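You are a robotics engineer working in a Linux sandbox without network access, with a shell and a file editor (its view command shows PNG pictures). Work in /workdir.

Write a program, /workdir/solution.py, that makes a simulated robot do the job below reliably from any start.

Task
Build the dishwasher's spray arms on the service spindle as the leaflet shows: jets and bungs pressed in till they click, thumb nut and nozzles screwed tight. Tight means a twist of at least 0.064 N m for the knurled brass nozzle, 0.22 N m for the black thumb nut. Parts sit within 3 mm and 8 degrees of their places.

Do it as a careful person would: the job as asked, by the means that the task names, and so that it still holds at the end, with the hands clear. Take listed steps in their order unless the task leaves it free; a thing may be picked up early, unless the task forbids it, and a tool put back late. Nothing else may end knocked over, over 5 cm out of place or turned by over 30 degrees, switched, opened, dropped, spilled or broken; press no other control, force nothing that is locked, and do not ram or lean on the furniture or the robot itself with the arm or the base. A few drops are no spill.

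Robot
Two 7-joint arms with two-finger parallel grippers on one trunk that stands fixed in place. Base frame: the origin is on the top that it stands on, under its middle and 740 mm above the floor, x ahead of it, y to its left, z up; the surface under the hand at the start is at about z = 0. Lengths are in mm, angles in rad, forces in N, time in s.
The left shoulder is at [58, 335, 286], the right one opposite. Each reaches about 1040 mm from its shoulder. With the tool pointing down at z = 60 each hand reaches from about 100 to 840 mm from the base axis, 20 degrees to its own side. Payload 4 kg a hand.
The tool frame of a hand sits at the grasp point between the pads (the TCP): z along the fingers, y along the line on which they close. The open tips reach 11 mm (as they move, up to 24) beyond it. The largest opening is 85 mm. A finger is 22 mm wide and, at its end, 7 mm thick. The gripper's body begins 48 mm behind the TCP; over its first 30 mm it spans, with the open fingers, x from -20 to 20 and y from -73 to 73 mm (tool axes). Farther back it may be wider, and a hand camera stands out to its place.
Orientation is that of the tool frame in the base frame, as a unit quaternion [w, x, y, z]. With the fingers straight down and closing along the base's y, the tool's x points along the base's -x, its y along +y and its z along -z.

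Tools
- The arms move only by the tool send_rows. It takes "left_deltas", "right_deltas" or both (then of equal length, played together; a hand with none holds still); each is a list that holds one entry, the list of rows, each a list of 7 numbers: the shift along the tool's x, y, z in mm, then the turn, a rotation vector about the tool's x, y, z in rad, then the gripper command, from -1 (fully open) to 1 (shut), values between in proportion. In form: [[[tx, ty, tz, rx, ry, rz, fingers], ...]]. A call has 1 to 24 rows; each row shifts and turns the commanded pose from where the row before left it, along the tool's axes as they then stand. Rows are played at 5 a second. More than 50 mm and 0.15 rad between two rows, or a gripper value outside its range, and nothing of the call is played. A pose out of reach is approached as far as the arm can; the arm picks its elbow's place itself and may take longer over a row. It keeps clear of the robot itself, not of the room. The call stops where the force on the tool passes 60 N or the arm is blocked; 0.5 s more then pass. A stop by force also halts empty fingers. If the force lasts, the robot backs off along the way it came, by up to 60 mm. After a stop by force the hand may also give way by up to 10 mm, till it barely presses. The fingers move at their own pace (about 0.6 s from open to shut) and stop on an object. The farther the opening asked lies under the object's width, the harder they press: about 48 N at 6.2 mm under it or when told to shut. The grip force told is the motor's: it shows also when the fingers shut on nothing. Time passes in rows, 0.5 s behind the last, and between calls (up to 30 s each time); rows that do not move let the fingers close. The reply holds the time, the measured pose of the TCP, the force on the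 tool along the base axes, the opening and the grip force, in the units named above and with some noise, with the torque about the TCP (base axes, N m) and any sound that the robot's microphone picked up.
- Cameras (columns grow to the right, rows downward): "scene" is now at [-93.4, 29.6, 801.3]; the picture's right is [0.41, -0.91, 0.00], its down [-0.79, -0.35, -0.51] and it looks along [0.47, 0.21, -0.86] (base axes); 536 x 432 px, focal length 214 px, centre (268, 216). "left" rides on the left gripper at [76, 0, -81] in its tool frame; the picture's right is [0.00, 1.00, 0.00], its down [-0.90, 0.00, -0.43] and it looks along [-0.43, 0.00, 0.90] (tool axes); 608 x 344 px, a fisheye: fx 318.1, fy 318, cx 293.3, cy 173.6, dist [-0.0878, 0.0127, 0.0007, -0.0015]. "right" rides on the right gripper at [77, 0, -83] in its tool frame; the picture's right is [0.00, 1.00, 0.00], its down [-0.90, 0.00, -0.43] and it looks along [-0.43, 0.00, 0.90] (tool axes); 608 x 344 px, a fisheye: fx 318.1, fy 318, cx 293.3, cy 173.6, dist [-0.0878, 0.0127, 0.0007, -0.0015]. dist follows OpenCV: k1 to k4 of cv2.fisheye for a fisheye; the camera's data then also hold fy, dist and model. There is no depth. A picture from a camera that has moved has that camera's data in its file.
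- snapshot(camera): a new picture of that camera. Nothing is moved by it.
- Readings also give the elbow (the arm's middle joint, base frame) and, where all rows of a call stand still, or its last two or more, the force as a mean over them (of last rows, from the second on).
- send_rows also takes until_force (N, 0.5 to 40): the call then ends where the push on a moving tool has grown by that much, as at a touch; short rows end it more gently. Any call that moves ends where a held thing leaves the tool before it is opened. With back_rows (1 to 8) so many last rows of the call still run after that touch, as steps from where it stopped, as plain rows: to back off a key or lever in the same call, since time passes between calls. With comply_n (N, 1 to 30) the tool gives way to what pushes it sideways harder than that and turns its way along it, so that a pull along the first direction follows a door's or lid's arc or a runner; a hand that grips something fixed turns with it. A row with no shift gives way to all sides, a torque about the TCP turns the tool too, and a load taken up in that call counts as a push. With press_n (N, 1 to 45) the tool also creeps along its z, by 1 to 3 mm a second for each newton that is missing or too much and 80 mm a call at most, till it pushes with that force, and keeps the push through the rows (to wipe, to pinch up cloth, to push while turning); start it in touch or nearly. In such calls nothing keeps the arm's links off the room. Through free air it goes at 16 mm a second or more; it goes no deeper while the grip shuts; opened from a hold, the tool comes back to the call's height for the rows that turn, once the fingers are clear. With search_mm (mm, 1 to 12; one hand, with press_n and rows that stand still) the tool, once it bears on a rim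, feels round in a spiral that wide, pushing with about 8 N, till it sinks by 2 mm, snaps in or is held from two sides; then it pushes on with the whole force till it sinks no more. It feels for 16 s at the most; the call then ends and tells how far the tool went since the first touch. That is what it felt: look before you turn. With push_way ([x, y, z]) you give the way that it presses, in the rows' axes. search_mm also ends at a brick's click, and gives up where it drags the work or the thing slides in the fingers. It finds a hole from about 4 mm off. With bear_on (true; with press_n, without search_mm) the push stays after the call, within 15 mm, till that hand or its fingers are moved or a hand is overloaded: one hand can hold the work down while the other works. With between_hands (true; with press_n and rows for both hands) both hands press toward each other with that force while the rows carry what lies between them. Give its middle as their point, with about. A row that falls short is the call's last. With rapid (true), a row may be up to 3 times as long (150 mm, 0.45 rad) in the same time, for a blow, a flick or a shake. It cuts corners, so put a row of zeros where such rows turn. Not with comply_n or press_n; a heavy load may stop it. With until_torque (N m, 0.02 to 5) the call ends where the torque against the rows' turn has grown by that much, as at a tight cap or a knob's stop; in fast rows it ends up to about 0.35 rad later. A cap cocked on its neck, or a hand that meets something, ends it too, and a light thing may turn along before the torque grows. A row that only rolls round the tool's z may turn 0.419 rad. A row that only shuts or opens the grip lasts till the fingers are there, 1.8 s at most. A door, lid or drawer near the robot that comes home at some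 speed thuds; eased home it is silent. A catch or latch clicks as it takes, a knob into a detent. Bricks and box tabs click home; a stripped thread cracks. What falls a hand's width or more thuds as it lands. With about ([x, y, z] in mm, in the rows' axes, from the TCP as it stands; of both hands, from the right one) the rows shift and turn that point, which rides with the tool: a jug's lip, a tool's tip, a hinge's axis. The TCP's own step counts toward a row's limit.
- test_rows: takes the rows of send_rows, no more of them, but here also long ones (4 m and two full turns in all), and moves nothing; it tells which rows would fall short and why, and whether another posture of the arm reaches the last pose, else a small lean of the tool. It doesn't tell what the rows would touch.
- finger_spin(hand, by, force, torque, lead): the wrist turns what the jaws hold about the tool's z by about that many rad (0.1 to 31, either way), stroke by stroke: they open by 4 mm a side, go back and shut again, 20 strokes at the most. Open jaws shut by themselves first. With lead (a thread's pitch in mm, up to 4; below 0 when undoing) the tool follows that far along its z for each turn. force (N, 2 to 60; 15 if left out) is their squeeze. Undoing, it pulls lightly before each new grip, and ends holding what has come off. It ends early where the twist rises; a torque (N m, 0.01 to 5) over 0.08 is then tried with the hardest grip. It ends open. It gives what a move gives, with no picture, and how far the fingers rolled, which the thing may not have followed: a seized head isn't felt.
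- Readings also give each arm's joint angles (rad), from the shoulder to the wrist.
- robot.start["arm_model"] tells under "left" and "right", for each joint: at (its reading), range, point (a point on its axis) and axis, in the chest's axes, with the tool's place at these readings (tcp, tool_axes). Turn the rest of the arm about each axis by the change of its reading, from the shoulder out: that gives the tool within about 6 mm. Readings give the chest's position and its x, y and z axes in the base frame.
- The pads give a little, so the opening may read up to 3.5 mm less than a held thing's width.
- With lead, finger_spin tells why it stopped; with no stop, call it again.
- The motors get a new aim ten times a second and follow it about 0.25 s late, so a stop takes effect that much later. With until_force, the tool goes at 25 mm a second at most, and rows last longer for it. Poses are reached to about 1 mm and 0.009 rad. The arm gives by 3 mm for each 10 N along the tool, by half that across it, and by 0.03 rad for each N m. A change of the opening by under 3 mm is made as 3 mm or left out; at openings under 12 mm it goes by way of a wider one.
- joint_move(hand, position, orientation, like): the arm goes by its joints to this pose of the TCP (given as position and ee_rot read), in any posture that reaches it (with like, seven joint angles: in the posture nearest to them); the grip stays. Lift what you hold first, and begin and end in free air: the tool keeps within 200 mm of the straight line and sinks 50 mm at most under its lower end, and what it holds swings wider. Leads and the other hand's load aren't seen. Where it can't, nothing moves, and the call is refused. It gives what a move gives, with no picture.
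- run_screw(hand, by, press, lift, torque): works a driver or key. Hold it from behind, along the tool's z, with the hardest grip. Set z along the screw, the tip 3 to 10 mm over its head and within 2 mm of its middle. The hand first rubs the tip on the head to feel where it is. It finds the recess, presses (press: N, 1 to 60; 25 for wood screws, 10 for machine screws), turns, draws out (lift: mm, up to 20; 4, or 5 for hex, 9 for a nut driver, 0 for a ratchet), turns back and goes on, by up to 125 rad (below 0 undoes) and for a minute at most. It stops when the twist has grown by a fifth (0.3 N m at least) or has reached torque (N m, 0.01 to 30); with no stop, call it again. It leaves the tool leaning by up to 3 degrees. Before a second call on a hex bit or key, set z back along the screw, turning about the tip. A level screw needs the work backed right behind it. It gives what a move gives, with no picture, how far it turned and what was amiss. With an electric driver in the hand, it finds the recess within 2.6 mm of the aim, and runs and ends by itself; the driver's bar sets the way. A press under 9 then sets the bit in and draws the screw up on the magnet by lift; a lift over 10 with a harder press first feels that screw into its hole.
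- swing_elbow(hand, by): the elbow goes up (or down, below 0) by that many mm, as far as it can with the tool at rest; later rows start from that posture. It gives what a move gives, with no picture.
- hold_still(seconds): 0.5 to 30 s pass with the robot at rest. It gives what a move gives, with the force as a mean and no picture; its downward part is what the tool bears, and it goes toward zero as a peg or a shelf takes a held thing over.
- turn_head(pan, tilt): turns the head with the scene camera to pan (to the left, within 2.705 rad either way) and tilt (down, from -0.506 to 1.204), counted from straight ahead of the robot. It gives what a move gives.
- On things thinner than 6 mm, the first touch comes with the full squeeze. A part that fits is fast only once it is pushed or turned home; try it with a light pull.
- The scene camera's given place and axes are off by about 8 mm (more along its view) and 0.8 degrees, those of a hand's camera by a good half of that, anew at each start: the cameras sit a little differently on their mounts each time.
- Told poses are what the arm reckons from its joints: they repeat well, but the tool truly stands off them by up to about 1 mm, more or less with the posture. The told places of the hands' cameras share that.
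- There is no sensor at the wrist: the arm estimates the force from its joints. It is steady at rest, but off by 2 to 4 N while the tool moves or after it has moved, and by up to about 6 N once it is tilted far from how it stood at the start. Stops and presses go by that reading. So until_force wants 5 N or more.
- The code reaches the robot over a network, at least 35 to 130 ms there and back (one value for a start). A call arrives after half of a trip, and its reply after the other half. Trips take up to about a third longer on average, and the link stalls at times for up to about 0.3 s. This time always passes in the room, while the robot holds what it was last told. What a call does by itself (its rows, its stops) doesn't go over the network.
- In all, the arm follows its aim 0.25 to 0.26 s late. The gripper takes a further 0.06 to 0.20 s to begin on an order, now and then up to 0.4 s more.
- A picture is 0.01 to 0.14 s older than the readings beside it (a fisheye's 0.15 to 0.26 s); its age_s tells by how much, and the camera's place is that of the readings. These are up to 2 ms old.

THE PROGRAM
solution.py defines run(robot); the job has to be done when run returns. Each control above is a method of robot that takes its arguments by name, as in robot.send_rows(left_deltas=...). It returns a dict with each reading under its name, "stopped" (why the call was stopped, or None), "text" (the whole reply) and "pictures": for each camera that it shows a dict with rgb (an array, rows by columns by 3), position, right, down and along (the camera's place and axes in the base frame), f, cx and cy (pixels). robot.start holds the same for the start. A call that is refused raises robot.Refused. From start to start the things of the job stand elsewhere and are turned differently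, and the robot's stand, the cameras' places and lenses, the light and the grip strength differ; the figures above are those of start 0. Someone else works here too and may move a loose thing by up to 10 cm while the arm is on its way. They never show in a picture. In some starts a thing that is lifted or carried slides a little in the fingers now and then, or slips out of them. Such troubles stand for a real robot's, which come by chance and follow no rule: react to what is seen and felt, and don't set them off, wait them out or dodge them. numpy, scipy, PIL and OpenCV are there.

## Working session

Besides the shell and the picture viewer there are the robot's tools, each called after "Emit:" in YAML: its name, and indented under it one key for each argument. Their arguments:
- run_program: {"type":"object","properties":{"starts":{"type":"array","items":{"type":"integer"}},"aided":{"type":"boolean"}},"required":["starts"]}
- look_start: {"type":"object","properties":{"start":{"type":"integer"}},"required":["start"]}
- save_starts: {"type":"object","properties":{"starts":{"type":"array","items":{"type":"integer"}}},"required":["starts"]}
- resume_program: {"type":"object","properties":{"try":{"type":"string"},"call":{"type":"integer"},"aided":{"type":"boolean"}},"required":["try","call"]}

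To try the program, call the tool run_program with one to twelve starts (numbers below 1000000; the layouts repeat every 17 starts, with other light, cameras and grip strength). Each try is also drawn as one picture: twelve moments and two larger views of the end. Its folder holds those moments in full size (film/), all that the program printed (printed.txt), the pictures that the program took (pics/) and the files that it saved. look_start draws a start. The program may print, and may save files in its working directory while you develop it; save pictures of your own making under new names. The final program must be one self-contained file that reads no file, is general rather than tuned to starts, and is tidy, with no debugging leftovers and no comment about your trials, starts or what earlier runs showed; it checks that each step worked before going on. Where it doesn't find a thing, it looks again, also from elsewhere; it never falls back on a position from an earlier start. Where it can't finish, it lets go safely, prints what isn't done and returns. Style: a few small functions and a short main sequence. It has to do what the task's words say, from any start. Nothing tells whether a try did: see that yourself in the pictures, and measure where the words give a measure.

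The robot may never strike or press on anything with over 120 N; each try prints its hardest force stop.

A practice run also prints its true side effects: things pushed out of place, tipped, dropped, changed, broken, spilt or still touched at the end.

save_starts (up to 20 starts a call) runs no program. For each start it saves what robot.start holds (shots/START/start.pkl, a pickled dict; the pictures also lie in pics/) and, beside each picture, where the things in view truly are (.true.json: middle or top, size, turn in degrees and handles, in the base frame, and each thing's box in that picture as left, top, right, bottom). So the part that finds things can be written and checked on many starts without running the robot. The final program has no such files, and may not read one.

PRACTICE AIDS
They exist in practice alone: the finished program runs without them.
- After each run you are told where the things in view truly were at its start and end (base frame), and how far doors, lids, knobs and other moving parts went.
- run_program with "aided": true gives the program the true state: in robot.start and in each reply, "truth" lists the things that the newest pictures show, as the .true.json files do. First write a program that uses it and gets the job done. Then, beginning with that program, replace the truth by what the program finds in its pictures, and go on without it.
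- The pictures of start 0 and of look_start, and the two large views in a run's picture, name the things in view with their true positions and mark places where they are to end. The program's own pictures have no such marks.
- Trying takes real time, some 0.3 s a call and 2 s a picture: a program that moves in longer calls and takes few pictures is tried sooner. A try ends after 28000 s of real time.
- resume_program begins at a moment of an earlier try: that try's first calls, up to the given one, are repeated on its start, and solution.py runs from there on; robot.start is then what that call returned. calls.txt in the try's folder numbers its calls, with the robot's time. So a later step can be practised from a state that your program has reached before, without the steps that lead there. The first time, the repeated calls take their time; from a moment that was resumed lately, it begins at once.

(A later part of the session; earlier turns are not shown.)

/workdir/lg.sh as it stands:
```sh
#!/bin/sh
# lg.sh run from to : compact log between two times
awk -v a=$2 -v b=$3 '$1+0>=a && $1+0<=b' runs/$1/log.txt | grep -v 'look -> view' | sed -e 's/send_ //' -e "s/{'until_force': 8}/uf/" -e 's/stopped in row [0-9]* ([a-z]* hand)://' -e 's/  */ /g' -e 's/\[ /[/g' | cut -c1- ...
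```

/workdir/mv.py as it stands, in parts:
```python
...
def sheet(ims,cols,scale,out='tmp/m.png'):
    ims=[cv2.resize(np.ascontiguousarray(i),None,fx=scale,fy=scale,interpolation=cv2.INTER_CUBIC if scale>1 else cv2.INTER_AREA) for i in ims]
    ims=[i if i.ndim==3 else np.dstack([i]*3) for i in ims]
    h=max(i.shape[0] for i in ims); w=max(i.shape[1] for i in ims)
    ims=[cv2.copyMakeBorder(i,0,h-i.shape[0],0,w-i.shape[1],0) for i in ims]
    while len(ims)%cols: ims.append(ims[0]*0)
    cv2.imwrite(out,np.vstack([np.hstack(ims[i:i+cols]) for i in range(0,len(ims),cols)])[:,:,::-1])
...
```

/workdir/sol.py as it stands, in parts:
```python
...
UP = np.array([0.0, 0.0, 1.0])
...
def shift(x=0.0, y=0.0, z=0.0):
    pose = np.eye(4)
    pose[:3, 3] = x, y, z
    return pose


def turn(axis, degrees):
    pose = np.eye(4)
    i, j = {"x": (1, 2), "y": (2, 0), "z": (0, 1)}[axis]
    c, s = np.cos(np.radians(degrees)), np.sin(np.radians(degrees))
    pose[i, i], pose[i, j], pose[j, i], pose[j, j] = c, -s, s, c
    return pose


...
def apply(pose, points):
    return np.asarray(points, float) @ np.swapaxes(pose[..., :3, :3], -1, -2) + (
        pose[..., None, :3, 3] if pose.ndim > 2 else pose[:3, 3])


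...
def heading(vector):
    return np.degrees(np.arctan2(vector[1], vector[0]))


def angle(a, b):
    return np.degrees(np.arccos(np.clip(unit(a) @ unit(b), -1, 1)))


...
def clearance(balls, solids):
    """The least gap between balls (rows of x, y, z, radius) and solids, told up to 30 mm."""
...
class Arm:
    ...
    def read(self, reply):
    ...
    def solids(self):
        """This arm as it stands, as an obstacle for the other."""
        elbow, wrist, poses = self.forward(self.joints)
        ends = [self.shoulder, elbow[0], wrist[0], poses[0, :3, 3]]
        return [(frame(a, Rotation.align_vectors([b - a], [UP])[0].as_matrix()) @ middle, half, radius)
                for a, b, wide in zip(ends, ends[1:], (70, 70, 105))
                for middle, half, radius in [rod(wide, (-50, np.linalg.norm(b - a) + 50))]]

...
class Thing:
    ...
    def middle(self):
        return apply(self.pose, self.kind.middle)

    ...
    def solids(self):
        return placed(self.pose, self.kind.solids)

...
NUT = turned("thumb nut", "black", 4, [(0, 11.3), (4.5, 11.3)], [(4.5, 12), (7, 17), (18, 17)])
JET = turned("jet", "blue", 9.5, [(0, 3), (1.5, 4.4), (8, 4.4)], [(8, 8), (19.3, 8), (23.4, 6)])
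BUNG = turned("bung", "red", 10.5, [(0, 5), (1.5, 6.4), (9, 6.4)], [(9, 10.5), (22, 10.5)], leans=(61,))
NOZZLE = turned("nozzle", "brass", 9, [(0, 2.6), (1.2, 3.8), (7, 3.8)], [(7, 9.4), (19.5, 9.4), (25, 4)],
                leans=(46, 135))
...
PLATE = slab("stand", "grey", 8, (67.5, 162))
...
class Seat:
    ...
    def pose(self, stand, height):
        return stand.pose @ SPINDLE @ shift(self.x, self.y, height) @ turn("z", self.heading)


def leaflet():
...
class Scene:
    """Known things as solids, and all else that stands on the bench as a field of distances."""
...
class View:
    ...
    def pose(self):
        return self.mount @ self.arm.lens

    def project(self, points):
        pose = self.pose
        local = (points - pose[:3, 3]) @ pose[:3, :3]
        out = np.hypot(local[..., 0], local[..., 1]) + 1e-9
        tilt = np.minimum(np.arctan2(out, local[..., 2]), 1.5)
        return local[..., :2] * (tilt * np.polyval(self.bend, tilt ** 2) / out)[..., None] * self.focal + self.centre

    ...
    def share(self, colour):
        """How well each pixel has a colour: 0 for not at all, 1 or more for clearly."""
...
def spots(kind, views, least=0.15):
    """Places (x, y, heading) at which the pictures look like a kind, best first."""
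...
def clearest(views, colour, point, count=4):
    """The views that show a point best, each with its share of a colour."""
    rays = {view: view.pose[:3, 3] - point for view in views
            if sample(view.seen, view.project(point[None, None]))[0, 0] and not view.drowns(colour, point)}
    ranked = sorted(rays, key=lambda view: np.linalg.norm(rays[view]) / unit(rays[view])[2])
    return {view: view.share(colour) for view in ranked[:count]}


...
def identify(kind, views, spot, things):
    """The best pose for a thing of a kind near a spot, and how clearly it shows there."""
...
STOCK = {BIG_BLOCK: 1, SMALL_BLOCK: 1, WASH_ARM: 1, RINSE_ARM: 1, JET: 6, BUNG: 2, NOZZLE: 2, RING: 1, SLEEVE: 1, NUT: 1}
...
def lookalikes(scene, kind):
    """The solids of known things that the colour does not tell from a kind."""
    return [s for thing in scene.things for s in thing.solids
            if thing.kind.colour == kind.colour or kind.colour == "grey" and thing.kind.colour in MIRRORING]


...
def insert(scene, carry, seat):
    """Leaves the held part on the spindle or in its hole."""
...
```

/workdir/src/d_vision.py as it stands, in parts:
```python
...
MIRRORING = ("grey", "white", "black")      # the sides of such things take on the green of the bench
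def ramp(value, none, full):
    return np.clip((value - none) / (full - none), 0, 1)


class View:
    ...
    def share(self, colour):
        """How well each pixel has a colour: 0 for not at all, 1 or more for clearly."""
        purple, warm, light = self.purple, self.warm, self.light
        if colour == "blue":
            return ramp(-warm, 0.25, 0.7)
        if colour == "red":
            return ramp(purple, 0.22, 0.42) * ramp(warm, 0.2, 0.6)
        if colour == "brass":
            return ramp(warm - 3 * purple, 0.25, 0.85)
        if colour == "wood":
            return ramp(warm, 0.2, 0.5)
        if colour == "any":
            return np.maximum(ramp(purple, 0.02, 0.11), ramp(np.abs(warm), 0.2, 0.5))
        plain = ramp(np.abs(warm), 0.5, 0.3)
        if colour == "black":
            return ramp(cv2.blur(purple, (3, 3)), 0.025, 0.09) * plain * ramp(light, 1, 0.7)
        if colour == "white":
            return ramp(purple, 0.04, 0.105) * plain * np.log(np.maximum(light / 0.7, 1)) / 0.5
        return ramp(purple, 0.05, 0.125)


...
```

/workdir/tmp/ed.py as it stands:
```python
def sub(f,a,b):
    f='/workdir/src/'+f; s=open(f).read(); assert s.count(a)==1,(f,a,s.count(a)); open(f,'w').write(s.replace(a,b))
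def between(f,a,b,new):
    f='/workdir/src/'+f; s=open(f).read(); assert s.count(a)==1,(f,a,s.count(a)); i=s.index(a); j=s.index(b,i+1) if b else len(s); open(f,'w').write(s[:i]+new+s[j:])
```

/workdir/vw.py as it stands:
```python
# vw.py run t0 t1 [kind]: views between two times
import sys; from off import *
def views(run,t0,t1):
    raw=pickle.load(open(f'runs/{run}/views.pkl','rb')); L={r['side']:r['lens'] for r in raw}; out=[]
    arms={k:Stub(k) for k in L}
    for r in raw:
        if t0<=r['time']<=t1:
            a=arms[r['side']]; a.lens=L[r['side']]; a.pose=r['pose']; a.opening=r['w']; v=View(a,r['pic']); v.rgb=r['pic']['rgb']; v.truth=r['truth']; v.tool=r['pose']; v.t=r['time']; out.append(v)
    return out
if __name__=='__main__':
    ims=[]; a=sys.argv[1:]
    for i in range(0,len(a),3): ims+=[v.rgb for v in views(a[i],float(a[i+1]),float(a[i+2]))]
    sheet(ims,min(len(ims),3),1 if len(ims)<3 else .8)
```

```bash
cd /workdir && ./lg.sh 041_start115 200 1700 190 | grep -v "^ *[0-9.]* #" | grep -v "plan_moving -> None" | head -70
```

```text
 204.2 take [466.3 -272.7 27.1]
 208.3 close_look -> thumb nut [464.1 -273.5 9. ] tilt 0 hd -99.9 moved [-2.2 -0.8 -0. ] TRUE err [-2.9 0.5 -0. ] tilt 0 yaw 46 (0.0s)
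 215.2 put_down [318.8 91.4 27.1]
 233.1 HARNESS nut beside the plate [318.8 91.4 9. ]
 233.1 fit_part ('rinse arm', 0, 0)
 233.1 plan_building -> rinse arm [337.7 -259.5 6.9] tilt 0 hd 82.8 by left tilt 0/0 grip 0.4 cost 0.7/0.9 spare 14/14 to [414.2 69.2 114.2] (0.4s)
 233.1 take [340.9 -234.6 25. ]
 255.6 close_look -> rinse arm [337.9 -258.9 6.8] tilt 0 hd 82.8 moved [0.2 0.6 -0.1] TRUE err [-1.1 1.1 -0.2] tilt 0 yaw -97 (0.0s)
 263.4 insert ('rinse arm', 0, 0, array([414.2, 69.2, 114.2]))
 282.4 fit_part ('thumb nut', 0, 0)
 282.4 plan_building -> None (2.9s)
 282.4 !! SETBACK no hand gets at the thumb nut
 282.4 seek ('thumb nut', array([318.8, 91.4, 9. ]))
 398.6 seek -> thumb nut [312.4 87. 6.3] tilt 12 hd -128.2 score 0.73 TRUE err [-4.6 -4. -2.7] tilt 0 yaw -150 (7.3s)
 398.6 fit_part ('thumb nut', 0, 0)
 398.6 plan_building -> None (3.3s)
 398.6 plan_moving -> thumb nut [312.4 87. 6.3] tilt 12 hd -128.2 by right tilt 40/45 grip 1.9 cost 3.2/3.8 spare 14/14 to [190.9 133.2 33.1] (7.4s)
 398.6 take [304.1 92.6 31.1]
 421.9 !! SETBACK the thumb nut does not lie as it did
 425.0 seek ('thumb nut', array([312.4, 87. , 6.3]))
 572.6 seek -> thumb nut [326.6 89.6 9. ] tilt 180 hd -149.6 score 0.76 TRUE err [9.6 -1.4 0. ] tilt 0 yaw -150 (12.8s)
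 572.6 fit_part ('thumb nut', 0, 0)
 572.6 plan_building -> None (0.0s)
 572.6 !! SETBACK no hand gets at the thumb nut
 572.6 seek ('thumb nut', array([326.6, 89.6, 9. ]))
 663.5 seek -> thumb nut [317.1 91.5 9. ] tilt 0 hd -106.9 score 0.71 TRUE err [0.1 0.5 -0. ] tilt 0 yaw -150 (6.1s)
 663.5 fit_part ('thumb nut', 0, 0)
 663.5 plan_building -> None (3.2s)
 663.5 !! SETBACK no hand gets at the thumb nut
 663.5 seek ('thumb nut', array([317.1, 91.5, 9. ]))
 830.3 seek -> thumb nut [316.4 87.6 9. ] tilt 0 hd 109.4 score 0.75 TRUE err [-0.6 -3.4 -0. ] tilt 0 yaw -150 (8.8s)
 830.3 fit_part ('thumb nut', 0, 0)
 830.3 plan_building -> None (2.9s)
 830.3 !! SETBACK no hand gets at the thumb nut
 830.3 seek ('thumb nut', array([316.4, 87.6, 9. ]))
 1028.7 seek -> thumb nut [314. 89.8 9. ] tilt 0 hd -44.1 score 0.71 TRUE err [-3. -1.2 -0. ] tilt 0 yaw -150 (9.9s)
 1028.7 fit_part ('thumb nut', 0, 0)
 1028.7 plan_building -> None (3.0s)
 1028.7 plan_moving -> thumb nut [314. 89.8 9. ] tilt 0 hd -44.1 by left tilt 45/45 grip 1.9 cost 4.6/4.0 spare 7/14 to [476. 470.1 33.1] (6.2s)
 1028.7 take [305.9 81.5 33.1]
 1045.4 close_look -> thumb nut [313.1 88.1 9. ] tilt 0 hd 54.8 moved [-0.9 -1.7 -0. ] TRUE err [-3.9 -2.9 -0. ] tilt 0 yaw -150 (0.2s)
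 1060.7 !! SETBACK the thumb nut slipped
 1062.8 seek ('thumb nut', array([278.3, 52.8, 137.5]))
 1080.7 seek -> thumb nut [193.5 47.3 9. ] tilt 180 hd 58.6 score 0.93 (0.9s)
 1080.7 fit_part ('thumb nut', 0, 0)
 1080.7 plan_building -> None (0.0s)
 1080.7 plan_moving -> thumb nut [193.5 47.3 9. ] tilt 180 hd 58.6 by left tilt 45/45 grip 0.0 cost 1.0/6.5 spare 14/14 to [188.3 -66.4 25.4] (3.4s)
 1080.7 take [190.5 39.5 25.6]
 1089.7 close_look -> thumb nut [192.4 46.6 9. ] tilt 180 hd 96.4 moved [-1.1 -0.8 -0. ] (0.2s)
 1096.6 put_down [188.3 -66.4 25.4]
 1115.7 plan_building -> thumb nut [180. -80.8 17. ] tilt 90 hd 60.0 by left tilt 16/74 grip 0.0 cost 2.2/1.3 spare 14/14 to [392.5 78.2 137.4] (1.0s)
 1115.7 take [171.8 -95. 26.6]
 1126.0 !! SETBACK the thumb nut does not lie as it did
 1129.2 seek ('thumb nut', array([180. , -80.8, 17. ]))
 1359.2 seek -> thumb nut [357.4 105.5 25. ] tilt 90 hd -79.8 score 0.57 (12.9s)
 1359.2 fit_part ('thumb nut', 0, 0)
 1359.2 plan_building -> None (0.9s)
 1359.2 !! SETBACK no hand gets at the thumb nut
 1359.2 seek ('thumb nut', array([357.4, 105.5, 25. ]))
 1591.1 seek -> thumb nut [177.1 -81.6 17. ] tilt 90 hd 60.1 score 0.45 (10.3s)
 1591.1 fit_part ('thumb nut', 0, 0)
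 1591.1 plan_building -> thumb nut [177.1 -81.6 17. ] tilt 90 hd 60.1 by left tilt 21/69 grip 0.0 cost 2.3/1.7 spare 14/14 to [389.2 79.1 139.1] (0.9s)
 1591.1 take [168.1 -97.3 26.8]
 1610.2 !! SETBACK the thumb nut does not lie as it did
 1613.1 seek ('thumb nut', array([177.1, -81.6, 17. ]))
```

```bash
cd /workdir && cat > tmp/q24.py <<'E'
import sys; sys.path.insert(0,'/workdir')
from vw import *
def cut(v,p,img,s=5,size=190):
    big=cv2.resize(img,None,fx=s,fy=s,interpolation=cv2.INTER_CUBIC)
    u,w=((v.project(np.array([p],float))[0]+.5)*s).astype(int); r=int(34*318/np.linalg.norm(v.pose[:3,3]-p)*s)
    if not(0<u<big.shape[1] and 0<w<big.shape[0]): return np.zeros((size,size,3),np.uint8)
    big=cv2.copyMakeBorder(big,r,r,r,r,0); c=cv2.resize(big[w:w+2*r,u:u+2*r],(size,size)); return c if c.ndim==3 else np.dstack([c]*3)
g=lambda a:np.uint8(np.clip(a,0,1)*255)
if __name__=='__main__':
    S=[(v,(241,40,16)) for v in views('041_start114',326,345)[:2]+views('041_start114',431,432)+views('041_start114',1593,1595)]
    S+=[(v,(178,-81,16)) for v in views('041_start115',1125,1145)[:3]]
    S+=[(v,(431,120,17)) for v in views('041_start114',621,635)[:1]]
    rows=[[cut(v,p,g((v.rgb/255.)**.6)) for v,p in S],[cut(v,p,g(v.share('black')*v.seen)) for v,p in S],[cut(v,p,g(v.light/1.2)) for v,p in S],[cut(v,p,g(v.purple*4+.3)) for v,p in S]]
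    sheet(sum(rows,[]),len(S),1)
E
python3 tmp/q24.py
```

```text
(no output)
```

View /workdir/tmp/m.png

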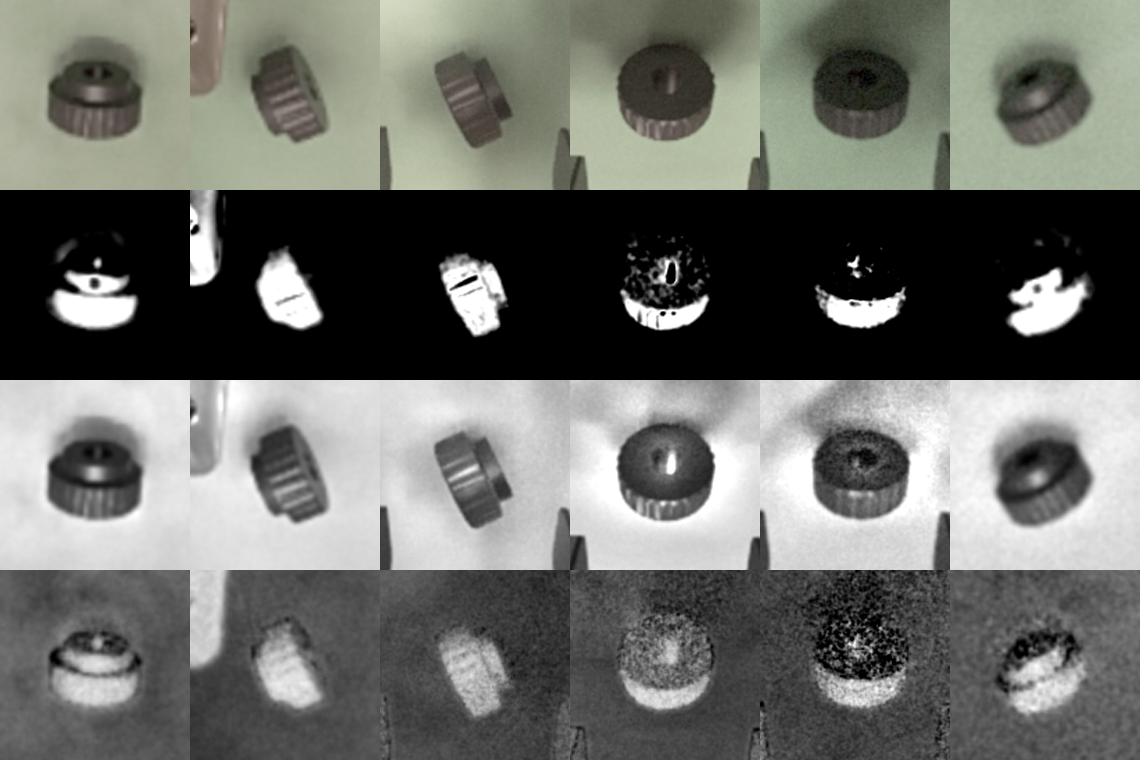

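```bash
cd /workdir && grep -n "MIRRORING\|\"black\"" src/*.py; cat > tmp/q25.py <<'E'
# collect nut cases: (label, views, true middle, tilt, things)
import sys; sys.path.insert(0,'/workdir')
from vw import *
import re
K={k.name:k for k in(PLATE,*STOCK)}
P=lambda l:[float(x) for x in l.split('[')[1].split(']')[0].split()]
def world(run,built):
    L=open(f'runs/{run}/log.txt').read(); old=re.findall(r'^      (\D+) \[(.*?)\] tilt (\d+) hd (\S+)',L,re.M); things=[]
    for n,p,tl,hd in old:
        p=np.array(p.split(),float); k=K[n]
        if k is NUT: nut=p; continue
        if built and k.hold and k not in (NOZZLE,) and (built==2 or k not in(JET,BUNG)): continue
        pose=shift(*p)@turn('z',float(hd))@(turn('y',-float(tl)) if k.round else np.eye(4))@shift(*-k.middle)
        things.append(Thing(k,pose,k.hold>0))
    if built:
        for s in leaflet()[:-3]:
            if built==2 or s.kind not in (JET,BUNG): things.append(Thing(s.kind,s.pose(things[0],s.home),False))
    return things,nut,float(re.search(r'([\d.]+) survey ->',L)[1]),L
def hide(V,things):
    sc=Scene.__new__(Scene); sc.things=things; sc.stand=things[0]
    for v in V: v.hide(sc.fixtures+lookalikes(sc,NUT))
    return V
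def cases(which):
    if 's' in which:
      for f in sorted(glob.glob('runs/03[79]_*/log.txt')):
        run=f.split('/')[1]; things,nut,t,L=world(run,0); V=views(run,0,t)
        for v in V: v.hide(things[0].solids[1:])
        yield run+' survey',V,nut,0,things,None
    if 'k' in which:
      for run,built,t0,t1,p,tilt in (('041_start114',1,326,424,(241,40,17),90),('041_start115',1,283,399,(317,91,9),0),('041_start115',1,1130,1200,(177.5,-81.5,17),90),('041_start115',1,1063,1081,(193,47,9),180),
                ('040_start112',2,1308,1410,(307,36,9),180),('039_start112',2,1234,1262,(326,3,9),0),('035_start23',2,3181,3216,(382,549,25),90),('035_start23',2,3556,3591,(372,561,25),90)):
        things=world(run if run[:3]!='040' else '039_start112',built)[0]; V=hide(views(run,t0,t1),things)
        for i in range(0,min(len(V)-1,10),2):
            if clearest(V[i:i+2],'black',np.array(p,float)): yield '%s %.0f'%(run,V[i].t),V[i:i+2],np.array(p,float),tilt,things,p
def run(which):
    for label,V,p,tilt,things,near in cases(which):
        free=lambda s:clearance(np.array([*s[:2],12,3.]),[q for t in things for q in t.solids])>0
        S=[s for s in spots(NUT,V) if free(s) and (np.hypot(*(p[:2]-s[:2]))<190 if near else 60<s[0]<570 and abs(s[1]-things[0].middle[1])<440)][:6]
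        R=[(np.hypot(*(p[:2]-s[:2]))<20,*identify(NUT,V,s,things)) for s in S]
        rank=[i for i,r in enumerate(R) if r[0]]; false=max([r[2] for r in R if not r[0]]+[0])
        pose,s=max((r[1:] for r in R if r[0]),key=lambda r:r[1]) if rank else identify(NUT,V,(*p[:2],0),things)
        print('%-22s rank %s true %.2f false %.2f  tilt %3.0f/%3d hd %4.0f err %s'%(label,rank[0] if rank else '-',s,false,angle(pose[:3,2],UP),tilt,heading(-pose[:3,2])*(abs(pose[2,2])<.9),(apply(pose,NUT.middle)-p).round(1)),flush=True)
if __name__=='__main__': run(sys.argv[1])
E
python3 tmp/q25.py k > tmp/k0.txt; cat tmp/k0.txt
```

```text
src/b_kinds.py:63:NUT = turned("thumb nut", "black", 4, [(0, 11.3), (4.5, 11.3)], [(4.5, 12), (7, 17), (18, 17)])
src/d_vision.py:5:MIRRORING = ("grey", "white", "black")      # the sides of such things take on the green of the bench
src/d_vision.py:86:        if colour == "black":
src/d_vision.py:103:        if kind.colour in MIRRORING and (abs(pose[2, 2]) > 0.8 or not kind.round):
src/e_find.py:10:    level = PLAN + UP * (kind.height if kind.colour in MIRRORING else 11)
src/e_find.py:43:    if kind.round and kind.colour in MIRRORING:     # the stand's plate can be as white or as black
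src/e_find.py:163:        solids = [s for t in others if t.loose or not kind.round or kind.colour in MIRRORING for s in t.solids]
src/g_look.py:107:            if thing.kind.colour == kind.colour or kind.colour == "grey" and thing.kind.colour in MIRRORING]
041_start114 334       rank 0 true 0.35 false 0.25  tilt  90/ 90 hd  114 err [-0.1 -0.3  0. ]
041_start114 348       rank 0 true 0.39 false 0.04  tilt  90/ 90 hd  112 err [ 0.5  0.1 -0. ]
041_start114 363       rank 0 true 0.34 false 0.20  tilt  90/ 90 hd  129 err [-0.2  0.4  0. ]
041_start114 395       rank 0 true 0.52 false 0.20  tilt   0/ 90 hd    0 err [-2.3  2.8 -8. ]
041_start114 416       rank 0 true 0.78 false 0.12  tilt  24/ 90 hd    0 err [-0.2 -6.8 -9.4]
041_start115 305       rank 0 true 0.58 false 0.32  tilt   0/  0 hd    0 err [-0.9 -1.  -0. ]
041_start115 320       rank 0 true 0.66 false 0.17  tilt   0/  0 hd    0 err [-2.5 -1.  -0.1]
041_start115 337       rank 0 true 0.63 false 0.21  tilt   0/  0 hd   -0 err [-2.8 -3.1 -0. ]
041_start115 350       rank 0 true 0.44 false 0.17  tilt  90/  0 hd -177 err [-7.3 -4.9  8. ]
041_start115 364       rank 0 true 0.64 false 0.38  tilt   0/  0 hd   -0 err [-0.4 -2.5 -0. ]
041_start115 1136      rank 2 true 0.57 false 0.36  tilt  26/ 90 hd   93 err [-3.9  1.2 -4.8]
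041_start115 1156      rank 0 true 0.31 false 0.48  tilt   0/ 90 hd   -0 err [-5.6  2.3 -8. ]
041_start115 1167      rank 2 true 0.51 false 0.37  tilt  18/ 90 hd    0 err [-8.2 -2.6 -8. ]
041_start115 1181      rank 0 true 0.31 false 0.24  tilt 180/ 90 hd    0 err [-7.  6. -8.]
041_start115 1071      rank 0 true 0.93 false 0.23  tilt 180/180 hd    0 err [ 0.5  0.3 -0. ]
040_start112 1319      rank 0 true 0.89 false 0.35  tilt 180/180 hd    0 err [ 0.4  0.2 -0. ]
040_start112 1332      rank 0 true 0.90 false 0.27  tilt 180/180 hd    0 err [ 0.   0.2 -0. ]
040_start112 1359      rank 0 true 0.84 false 0.19  tilt 180/180 hd    0 err [-0.   0.2 -0. ]
040_start112 1374      rank 1 true 0.68 false 0.27  tilt 180/180 hd   -0 err [ 0.1  0.6 -0. ]
040_start112 1386      rank 0 true 0.89 false 0.48  tilt 180/180 hd    0 err [ 0.2  0.3 -0. ]
039_start112 1242      rank 0 true 0.58 false 0.34  tilt   0/  0 hd    0 err [-0.5  2.1 -0. ]
039_start112 1255      rank 0 true 0.77 false 0.31  tilt   0/  0 hd    0 err [ 0.1  2.1 -0. ]
035_start23 3182       rank 1 true 0.51 false 0.35  tilt  90/ 90 hd   34 err [ 1.  -0.4 -0. ]
035_start23 3208       rank 0 true 0.70 false 0.34  tilt  90/ 90 hd   36 err [ 1.7 -0.3 -0. ]
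035_start23 3557       rank 2 true 0.27 false 0.53  tilt  90/ 90 hd  142 err [2.3 1.1 0. ]
035_start23 3582       rank 3 true 0.69 false 0.29  tilt   0/ 90 hd   -0 err [ 1. -1. -8.]
```

```bash
cd /workdir && cp -r src tmp/src_041 && cd tmp && cat > e64.py <<'E'
from ed import *
sub('d_vision.py','''MIRRORING = ("grey", "white", "black")      # the sides of such things take on the green of the bench
''','''MIRRORING = ("grey", "white")       # the sides of such things take on the green of the bench
COLOURLESS = (*MIRRORING, "black")
''')
sub('d_vision.py','''            return ramp(cv2.blur(purple, (3, 3)), 0.025, 0.09) * plain * ramp(light, 1, 0.7)
''','''            return -np.log(np.clip(light, 0.05, 1)) / 0.9
''')
sub('e_find.py','kind.round and kind.colour in MIRRORING','kind.round and kind.colour in COLOURLESS')
sub('e_find.py','or kind.colour in MIRRORING for s','or kind.colour in COLOURLESS for s')
sub('g_look.py','thing.kind.colour in MIRRORING','thing.kind.colour in COLOURLESS')
E
python3 e64.py; cd ..; python3 tmp/q25.py k > tmp/k1.txt & sleep 2; cd /workdir; python3 tmp/q25.py s > tmp/s1.txt; wait; cat tmp/k1.txt tmp/s1.txt
```

```text
041_start114 334       rank 0 true 0.69 false 0.22  tilt  90/ 90 hd  121 err [-0.3 -0.1 -0.1]
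041_start114 348       rank 0 true 0.52 false 0.12  tilt  90/ 90 hd  114 err [ 0.1  0.5 -0. ]
041_start114 363       rank 0 true 0.75 false 0.32  tilt  90/ 90 hd  119 err [ 0.1  0.5 -0.2]
041_start114 395       rank 0 true 0.97 false 0.20  tilt   0/ 90 hd   -0 err [-1.   1.2 -8. ]
041_start114 416       rank 0 true 0.76 false 0.07  tilt  90/ 90 hd  119 err [-0.3  1.  -0. ]
041_start115 305       rank 0 true 0.43 false 0.17  tilt  90/  0 hd  -99 err [8.5 4.6 8. ]
041_start115 320       rank 0 true 0.58 false 0.13  tilt   0/  0 hd   -0 err [-2.5 -1.1 -0. ]
041_start115 337       rank 0 true 0.84 false 0.06  tilt   0/  0 hd    0 err [-1.6 -1.6 -0. ]
041_start115 350       rank 0 true 0.79 false 0.15  tilt   0/  0 hd    0 err [-2.5 -1.  -0. ]
041_start115 364       rank 0 true 0.87 false 0.12  tilt   0/  0 hd   -0 err [-1.4 -1.3 -0. ]
041_start115 1136      rank 0 true 0.83 false 0.30  tilt  90/ 90 hd   60 err [-0.5  2.3  0.1]
041_start115 1156      rank 0 true 0.69 false 0.17  tilt  90/ 90 hd   58 err [-0.7  2.4  0. ]
041_start115 1167      rank 0 true 0.78 false 0.15  tilt   0/ 90 hd    0 err [-4.4 -4.2 -8. ]
041_start115 1181      rank 0 true 0.81 false 0.09  tilt  90/ 90 hd   59 err [-1.6  2.3 -0. ]
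041_start115 1071      rank 0 true 0.89 false 0.10  tilt 180/180 hd   -0 err [-0.2  1.1  0. ]
040_start112 1319      rank 0 true 0.68 false 0.14  tilt 180/180 hd   -0 err [-0.2  0.6  0. ]
040_start112 1332      rank 0 true 0.82 false 0.14  tilt 180/180 hd   -0 err [0.5 1.1 0. ]
040_start112 1359      rank 0 true 0.69 false 0.13  tilt 180/180 hd   -0 err [0.1 0.6 0. ]
040_start112 1374      rank 1 true 1.01 false 0.16  tilt 180/180 hd    0 err [-0.2  1.2 -0. ]
040_start112 1386      rank 0 true 0.84 false 0.26  tilt 180/180 hd    0 err [-0.6  0.9 -0. ]
039_start112 1242      rank 0 true 0.65 false 0.06  tilt   0/  0 hd   -0 err [ 0.1  0.7 -0. ]
039_start112 1255      rank 0 true 0.79 false 0.11  tilt   0/  0 hd   -0 err [ 0.7  1.2 -0. ]
035_start23 3182       rank 0 true 0.68 false 0.24  tilt  90/ 90 hd   35 err [ 1.  -0.6 -0. ]
035_start23 3208       rank 0 true 0.67 false 0.25  tilt  90/ 90 hd   35 err [ 1.7 -0.5 -0. ]
035_start23 3557       rank 0 true 0.67 false 0.22  tilt  90/ 90 hd   31 err [ 0.1 -0.1 -0. ]
035_start23 3582       rank 0 true 0.75 false 0.27  tilt   0/ 90 hd    0 err [-5.7 -2.8 -8. ]
037_start100 survey    rank 0 true 0.59 false 0.31  tilt   0/  0 hd    0 err [-0.3 -0.4  0. ]
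037_start101 survey    rank 0 true 0.47 false 0.09  tilt   0/  0 hd    0 err [ 0.5 -0.4 -0. ]
037_start102 survey    rank 0 true 0.83 false 0.06  tilt   0/  0 hd   -0 err [-1.   0.8 -0. ]
037_start103 survey    rank 0 true 0.29 false 0.09  tilt  90/  0 hd  121 err [-2.8  6.3  8. ]
037_start104 survey    rank 0 true 0.74 false 0.11  tilt   0/  0 hd    0 err [-0.1 -0.1 -0. ]
037_start105 survey    rank 0 true 0.82 false 0.11  tilt   0/  0 hd   -0 err [-0.4  0.5 -0.1]
037_start106 survey    rank 0 true 0.81 false 0.08  tilt   0/  0 hd    0 err [-0.3  0.  -0. ]
037_start107 survey    rank 0 true 0.88 false 0.19  tilt   0/  0 hd   -0 err [-0.4 -0.3 -0. ]
037_start108 survey    rank 0 true 0.76 false 0.12  tilt   0/  0 hd    0 err [ 0.4 -0.7  0. ]
037_start109 survey    rank 0 true 0.85 false 0.15  tilt   0/  0 hd    0 err [-0.1 -0.6 -0.1]
037_start110 survey    rank 0 true 0.57 false 0.05  tilt   0/  0 hd   -0 err [0.5 0.3 0.1]
037_start111 survey    rank 0 true 0.68 false 0.05  tilt   0/  0 hd   -0 err [ 0.1  0.3 -0.1]
039_start112 survey    rank 0 true 0.48 false 0.21  tilt   0/  0 hd   -0 err [0.  0.3 0.1]
039_start113 survey    rank 0 true 0.27 false 0.25  tilt  90/  0 hd  137 err [-4.5  4.7  8.1]
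039_start114 survey    rank 0 true 0.86 false 0.06  tilt   0/  0 hd   -0 err [-1.1  0.1 -0. ]
039_start115 survey    rank 0 true 0.93 false 0.08  tilt   0/  0 hd   -0 err [-0.3 -0.1 -0. ]
039_start116 survey    rank 0 true 0.81 false 0.12  tilt   0/  0 hd    0 err [ 0.3 -0.2 -0. ]
039_start117 survey    rank 0 true 0.55 false 0.17  tilt   0/  0 hd    0 err [-0.5  0.1  0. ]
039_start118 survey    rank 0 true 0.37 false 0.09  tilt 180/  0 hd    0 err [3.2 4.3 0.1]
039_start119 survey    rank 0 true 0.91 false 0.05  tilt   0/  0 hd   -0 err [-0.6  0.4  0. ]
039_start120 survey    rank 0 true 0.30 false 0.27  tilt   0/  0 hd   -0 err [ 0.2  2.4 -0. ]
039_start121 survey    rank 0 true 0.75 false 0.11  tilt   0/  0 hd   -0 err [ 0.   0.1 -0. ]
039_start122 survey    rank 0 true 0.86 false 0.12  tilt   0/  0 hd   -0 err [-0.6 -0.   0. ]
039_start123 survey    rank 0 true 0.81 false 0.08  tilt   0/  0 hd   -0 err [-0.1  0.2 -0. ]
```

```bash
cd /workdir && cat > tmp/q26.py <<'E'
from q25 import *
from q24 import cut,g
rows=[[],[],[]]
for run in ('037_start103','039_start113','039_start118','039_start120'):
    things,nut,t,L=world(run,0); V=views(run,0,t)
    for v in list(clearest(V,'black',nut))[:2]:
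        rows[0].append(cut(v,nut,g((v.rgb/255.)**.8))); rows[1].append(cut(v,nut,g(v.share('black')/1.5))); rows[2].append(cut(v,nut,g(v.purple*4+.3)))
sheet(sum(rows,[]),8,1)
E
python3 tmp/q26.py
```

```text
(no output)
```

View /workdir/tmp/m.png

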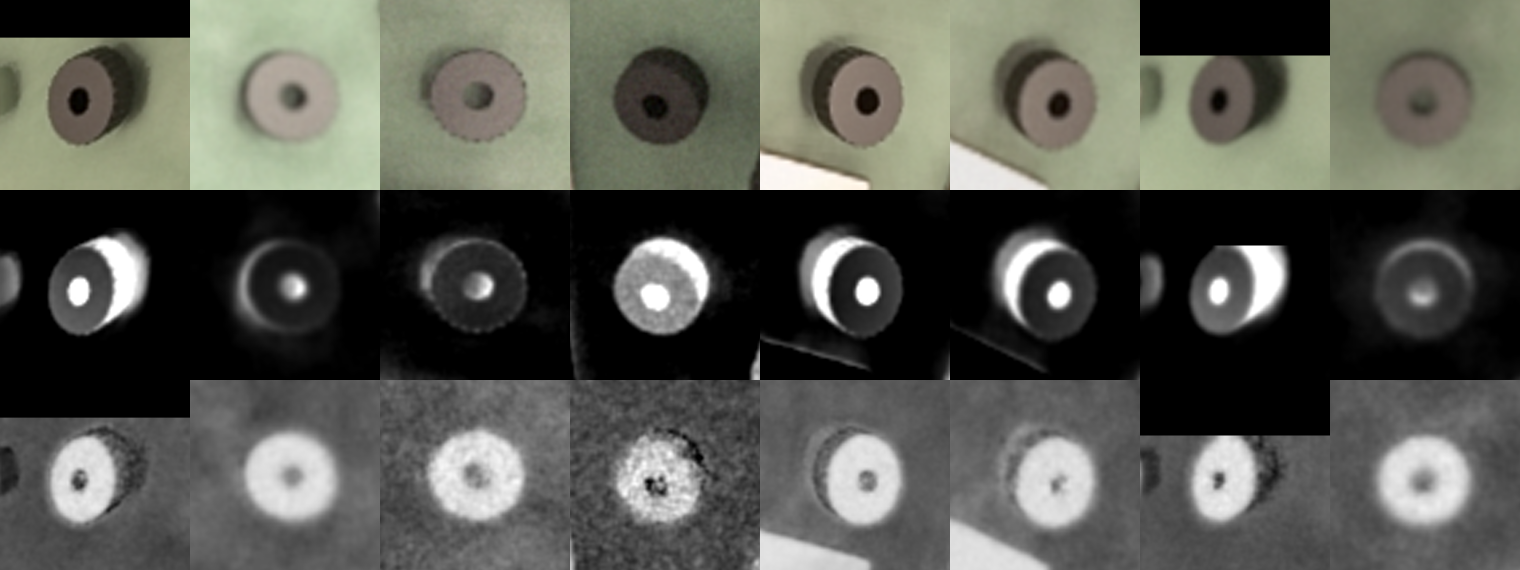

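```bash
cd /workdir/tmp && cat > e65.py <<'E'
from ed import *
sub('d_vision.py','''            return -np.log(np.clip(light, 0.05, 1)) / 0.9
''','''            sheen = ramp(cv2.blur(purple, (3, 3)), 0.025, 0.09) * plain * ramp(light, 1.05, 0.8)
            return np.maximum(sheen, -np.log(np.clip(light, 0.05, 1)) / 0.9)
''')
E
python3 e65.py; cd ..; python3 tmp/q25.py k > tmp/k2.txt & sleep 2; cd /workdir; python3 tmp/q25.py s > tmp/s2.txt; wait; cat tmp/k2.txt tmp/s2.txt
```

```text
041_start114 334       rank 0 true 0.69 false 0.13  tilt  90/ 90 hd  121 err [-0.3 -0.1 -0.1]
041_start114 348       rank 0 true 0.55 false 0.28  tilt  90/ 90 hd  114 err [ 0.2  0.3 -0. ]
041_start114 363       rank 0 true 0.76 false 0.22  tilt  90/ 90 hd  119 err [ 0.   0.5 -0.2]
041_start114 395       rank 0 true 0.96 false 0.19  tilt   0/ 90 hd   -0 err [-1.   1.1 -8. ]
041_start114 416       rank 0 true 0.77 false 0.14  tilt  90/ 90 hd  119 err [-0.3  1.  -0. ]
041_start115 305       rank 0 true 0.73 false 0.30  tilt   0/  0 hd    0 err [-1.  -0.8 -0. ]
041_start115 320       rank 0 true 0.64 false 0.19  tilt   0/  0 hd   -0 err [-2.3 -0.8 -0.1]
041_start115 337       rank 0 true 0.76 false 0.21  tilt   0/  0 hd    0 err [-2.2 -1.7 -0. ]
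041_start115 350       rank 0 true 0.79 false 0.15  tilt   0/  0 hd   -0 err [-2.6 -1.1 -0. ]
041_start115 364       rank 0 true 0.88 false 0.30  tilt   0/  0 hd   -0 err [-1.4 -1.3 -0. ]
041_start115 1136      rank 0 true 0.84 false 0.34  tilt  90/ 90 hd   60 err [-0.5  2.3  0. ]
041_start115 1156      rank 0 true 0.74 false 0.41  tilt  90/ 90 hd   59 err [-0.7  2.3  0. ]
041_start115 1167      rank 0 true 0.79 false 0.25  tilt   0/ 90 hd    0 err [-4.4 -4.3 -8. ]
041_start115 1181      rank 0 true 0.81 false 0.16  tilt  90/ 90 hd   59 err [-1.6  2.3 -0. ]
041_start115 1071      rank 0 true 0.99 false 0.12  tilt 180/180 hd   -0 err [-0.2  1.1  0. ]
040_start112 1319      rank 0 true 0.89 false 0.25  tilt 180/180 hd   -0 err [0.2 0.5 0.1]
040_start112 1332      rank 0 true 0.95 false 0.16  tilt 180/180 hd    0 err [0.6 1.  0.1]
040_start112 1359      rank 0 true 0.85 false 0.25  tilt 180/180 hd   -0 err [0.1 0.6 0. ]
040_start112 1374      rank 1 true 0.82 false 0.19  tilt 180/180 hd    0 err [0.1 1.2 0. ]
040_start112 1386      rank 0 true 0.99 false 0.42  tilt 180/180 hd   -0 err [-0.5  0.7 -0. ]
039_start112 1242      rank 0 true 0.75 false 0.33  tilt   0/  0 hd   -0 err [ 0.1  0.8 -0. ]
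039_start112 1255      rank 0 true 0.88 false 0.46  tilt   0/  0 hd    0 err [ 0.7  1.1 -0. ]
035_start23 3182       rank 1 true 0.57 false 0.36  tilt  90/ 90 hd   33 err [ 1.  -0.6  0. ]
035_start23 3208       rank 0 true 0.72 false 0.31  tilt  90/ 90 hd   36 err [ 1.1 -0.6 -0. ]
035_start23 3557       rank 0 true 0.38 false 0.42  tilt  90/ 90 hd   30 err [10.5  5.3 -0. ]
035_start23 3582       rank 3 true 0.69 false 0.30  tilt   0/ 90 hd    0 err [-5.6 -2.4 -8. ]
037_start100 survey    rank 0 true 0.63 false 0.36  tilt   0/  0 hd    0 err [-0.3 -0.2  0. ]
037_start101 survey    rank 0 true 0.74 false 0.22  tilt   0/  0 hd    0 err [ 0.3 -0.6 -0. ]
037_start102 survey    rank 0 true 0.86 false 0.11  tilt   0/  0 hd   -0 err [-1.   0.8 -0.1]
037_start103 survey    rank 0 true 0.85 false 0.16  tilt   0/  0 hd    0 err [-0.4 -0.5 -0. ]
037_start104 survey    rank 0 true 0.86 false 0.47  tilt   0/  0 hd   -0 err [-0.2 -0.1 -0. ]
037_start105 survey    rank 0 true 0.84 false 0.23  tilt   0/  0 hd   -0 err [-0.2  0.4 -0.1]
037_start106 survey    rank 0 true 0.85 false 0.07  tilt   0/  0 hd   -0 err [-0.2  0.1 -0. ]
037_start107 survey    rank 0 true 0.90 false 0.11  tilt   0/  0 hd    0 err [-0.3 -0.  -0. ]
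037_start108 survey    rank 0 true 0.83 false 0.19  tilt   0/  0 hd    0 err [ 0.4 -0.7  0. ]
037_start109 survey    rank 0 true 0.88 false 0.24  tilt   0/  0 hd    0 err [ 0.  -0.4 -0.1]
037_start110 survey    rank 0 true 0.75 false 0.18  tilt   0/  0 hd    0 err [0.4 0.2 0.1]
037_start111 survey    rank 0 true 0.83 false 0.10  tilt   0/  0 hd    0 err [-0.1  0.5 -0.1]
039_start112 survey    rank 0 true 0.81 false 0.11  tilt   0/  0 hd   -0 err [0.3 0.5 0. ]
039_start113 survey    rank 0 true 0.75 false 0.21  tilt   0/  0 hd    0 err [ 0.3 -0.5 -0. ]
039_start114 survey    rank 0 true 0.86 false 0.08  tilt   0/  0 hd   -0 err [-0.9  0.1 -0. ]
039_start115 survey    rank 0 true 0.94 false 0.11  tilt   0/  0 hd   -0 err [-0.2 -0.  -0. ]
039_start116 survey    rank 0 true 0.91 false 0.20  tilt   0/  0 hd    0 err [ 0.4 -0.2 -0.1]
039_start117 survey    rank 0 true 0.62 false 0.11  tilt   0/  0 hd    0 err [-0.4 -0.   0. ]
039_start118 survey    rank 0 true 0.84 false 0.10  tilt   0/  0 hd    0 err [ 0.  -0.5  0.1]
039_start119 survey    rank 0 true 0.94 false 0.09  tilt   0/  0 hd   -0 err [-0.5  0.3  0. ]
039_start120 survey    rank 0 true 0.76 false 0.30  tilt   0/  0 hd    0 err [-0.4 -0.3 -0. ]
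039_start121 survey    rank 0 true 0.86 false 0.10  tilt   0/  0 hd   -0 err [-0.1  0.1 -0. ]
039_start122 survey    rank 0 true 0.85 false 0.15  tilt   0/  0 hd   -0 err [-0.5  0.   0. ]
039_start123 survey    rank 0 true 0.85 false 0.10  tilt   0/  0 hd    0 err [-0.2  0.2 -0. ]
```

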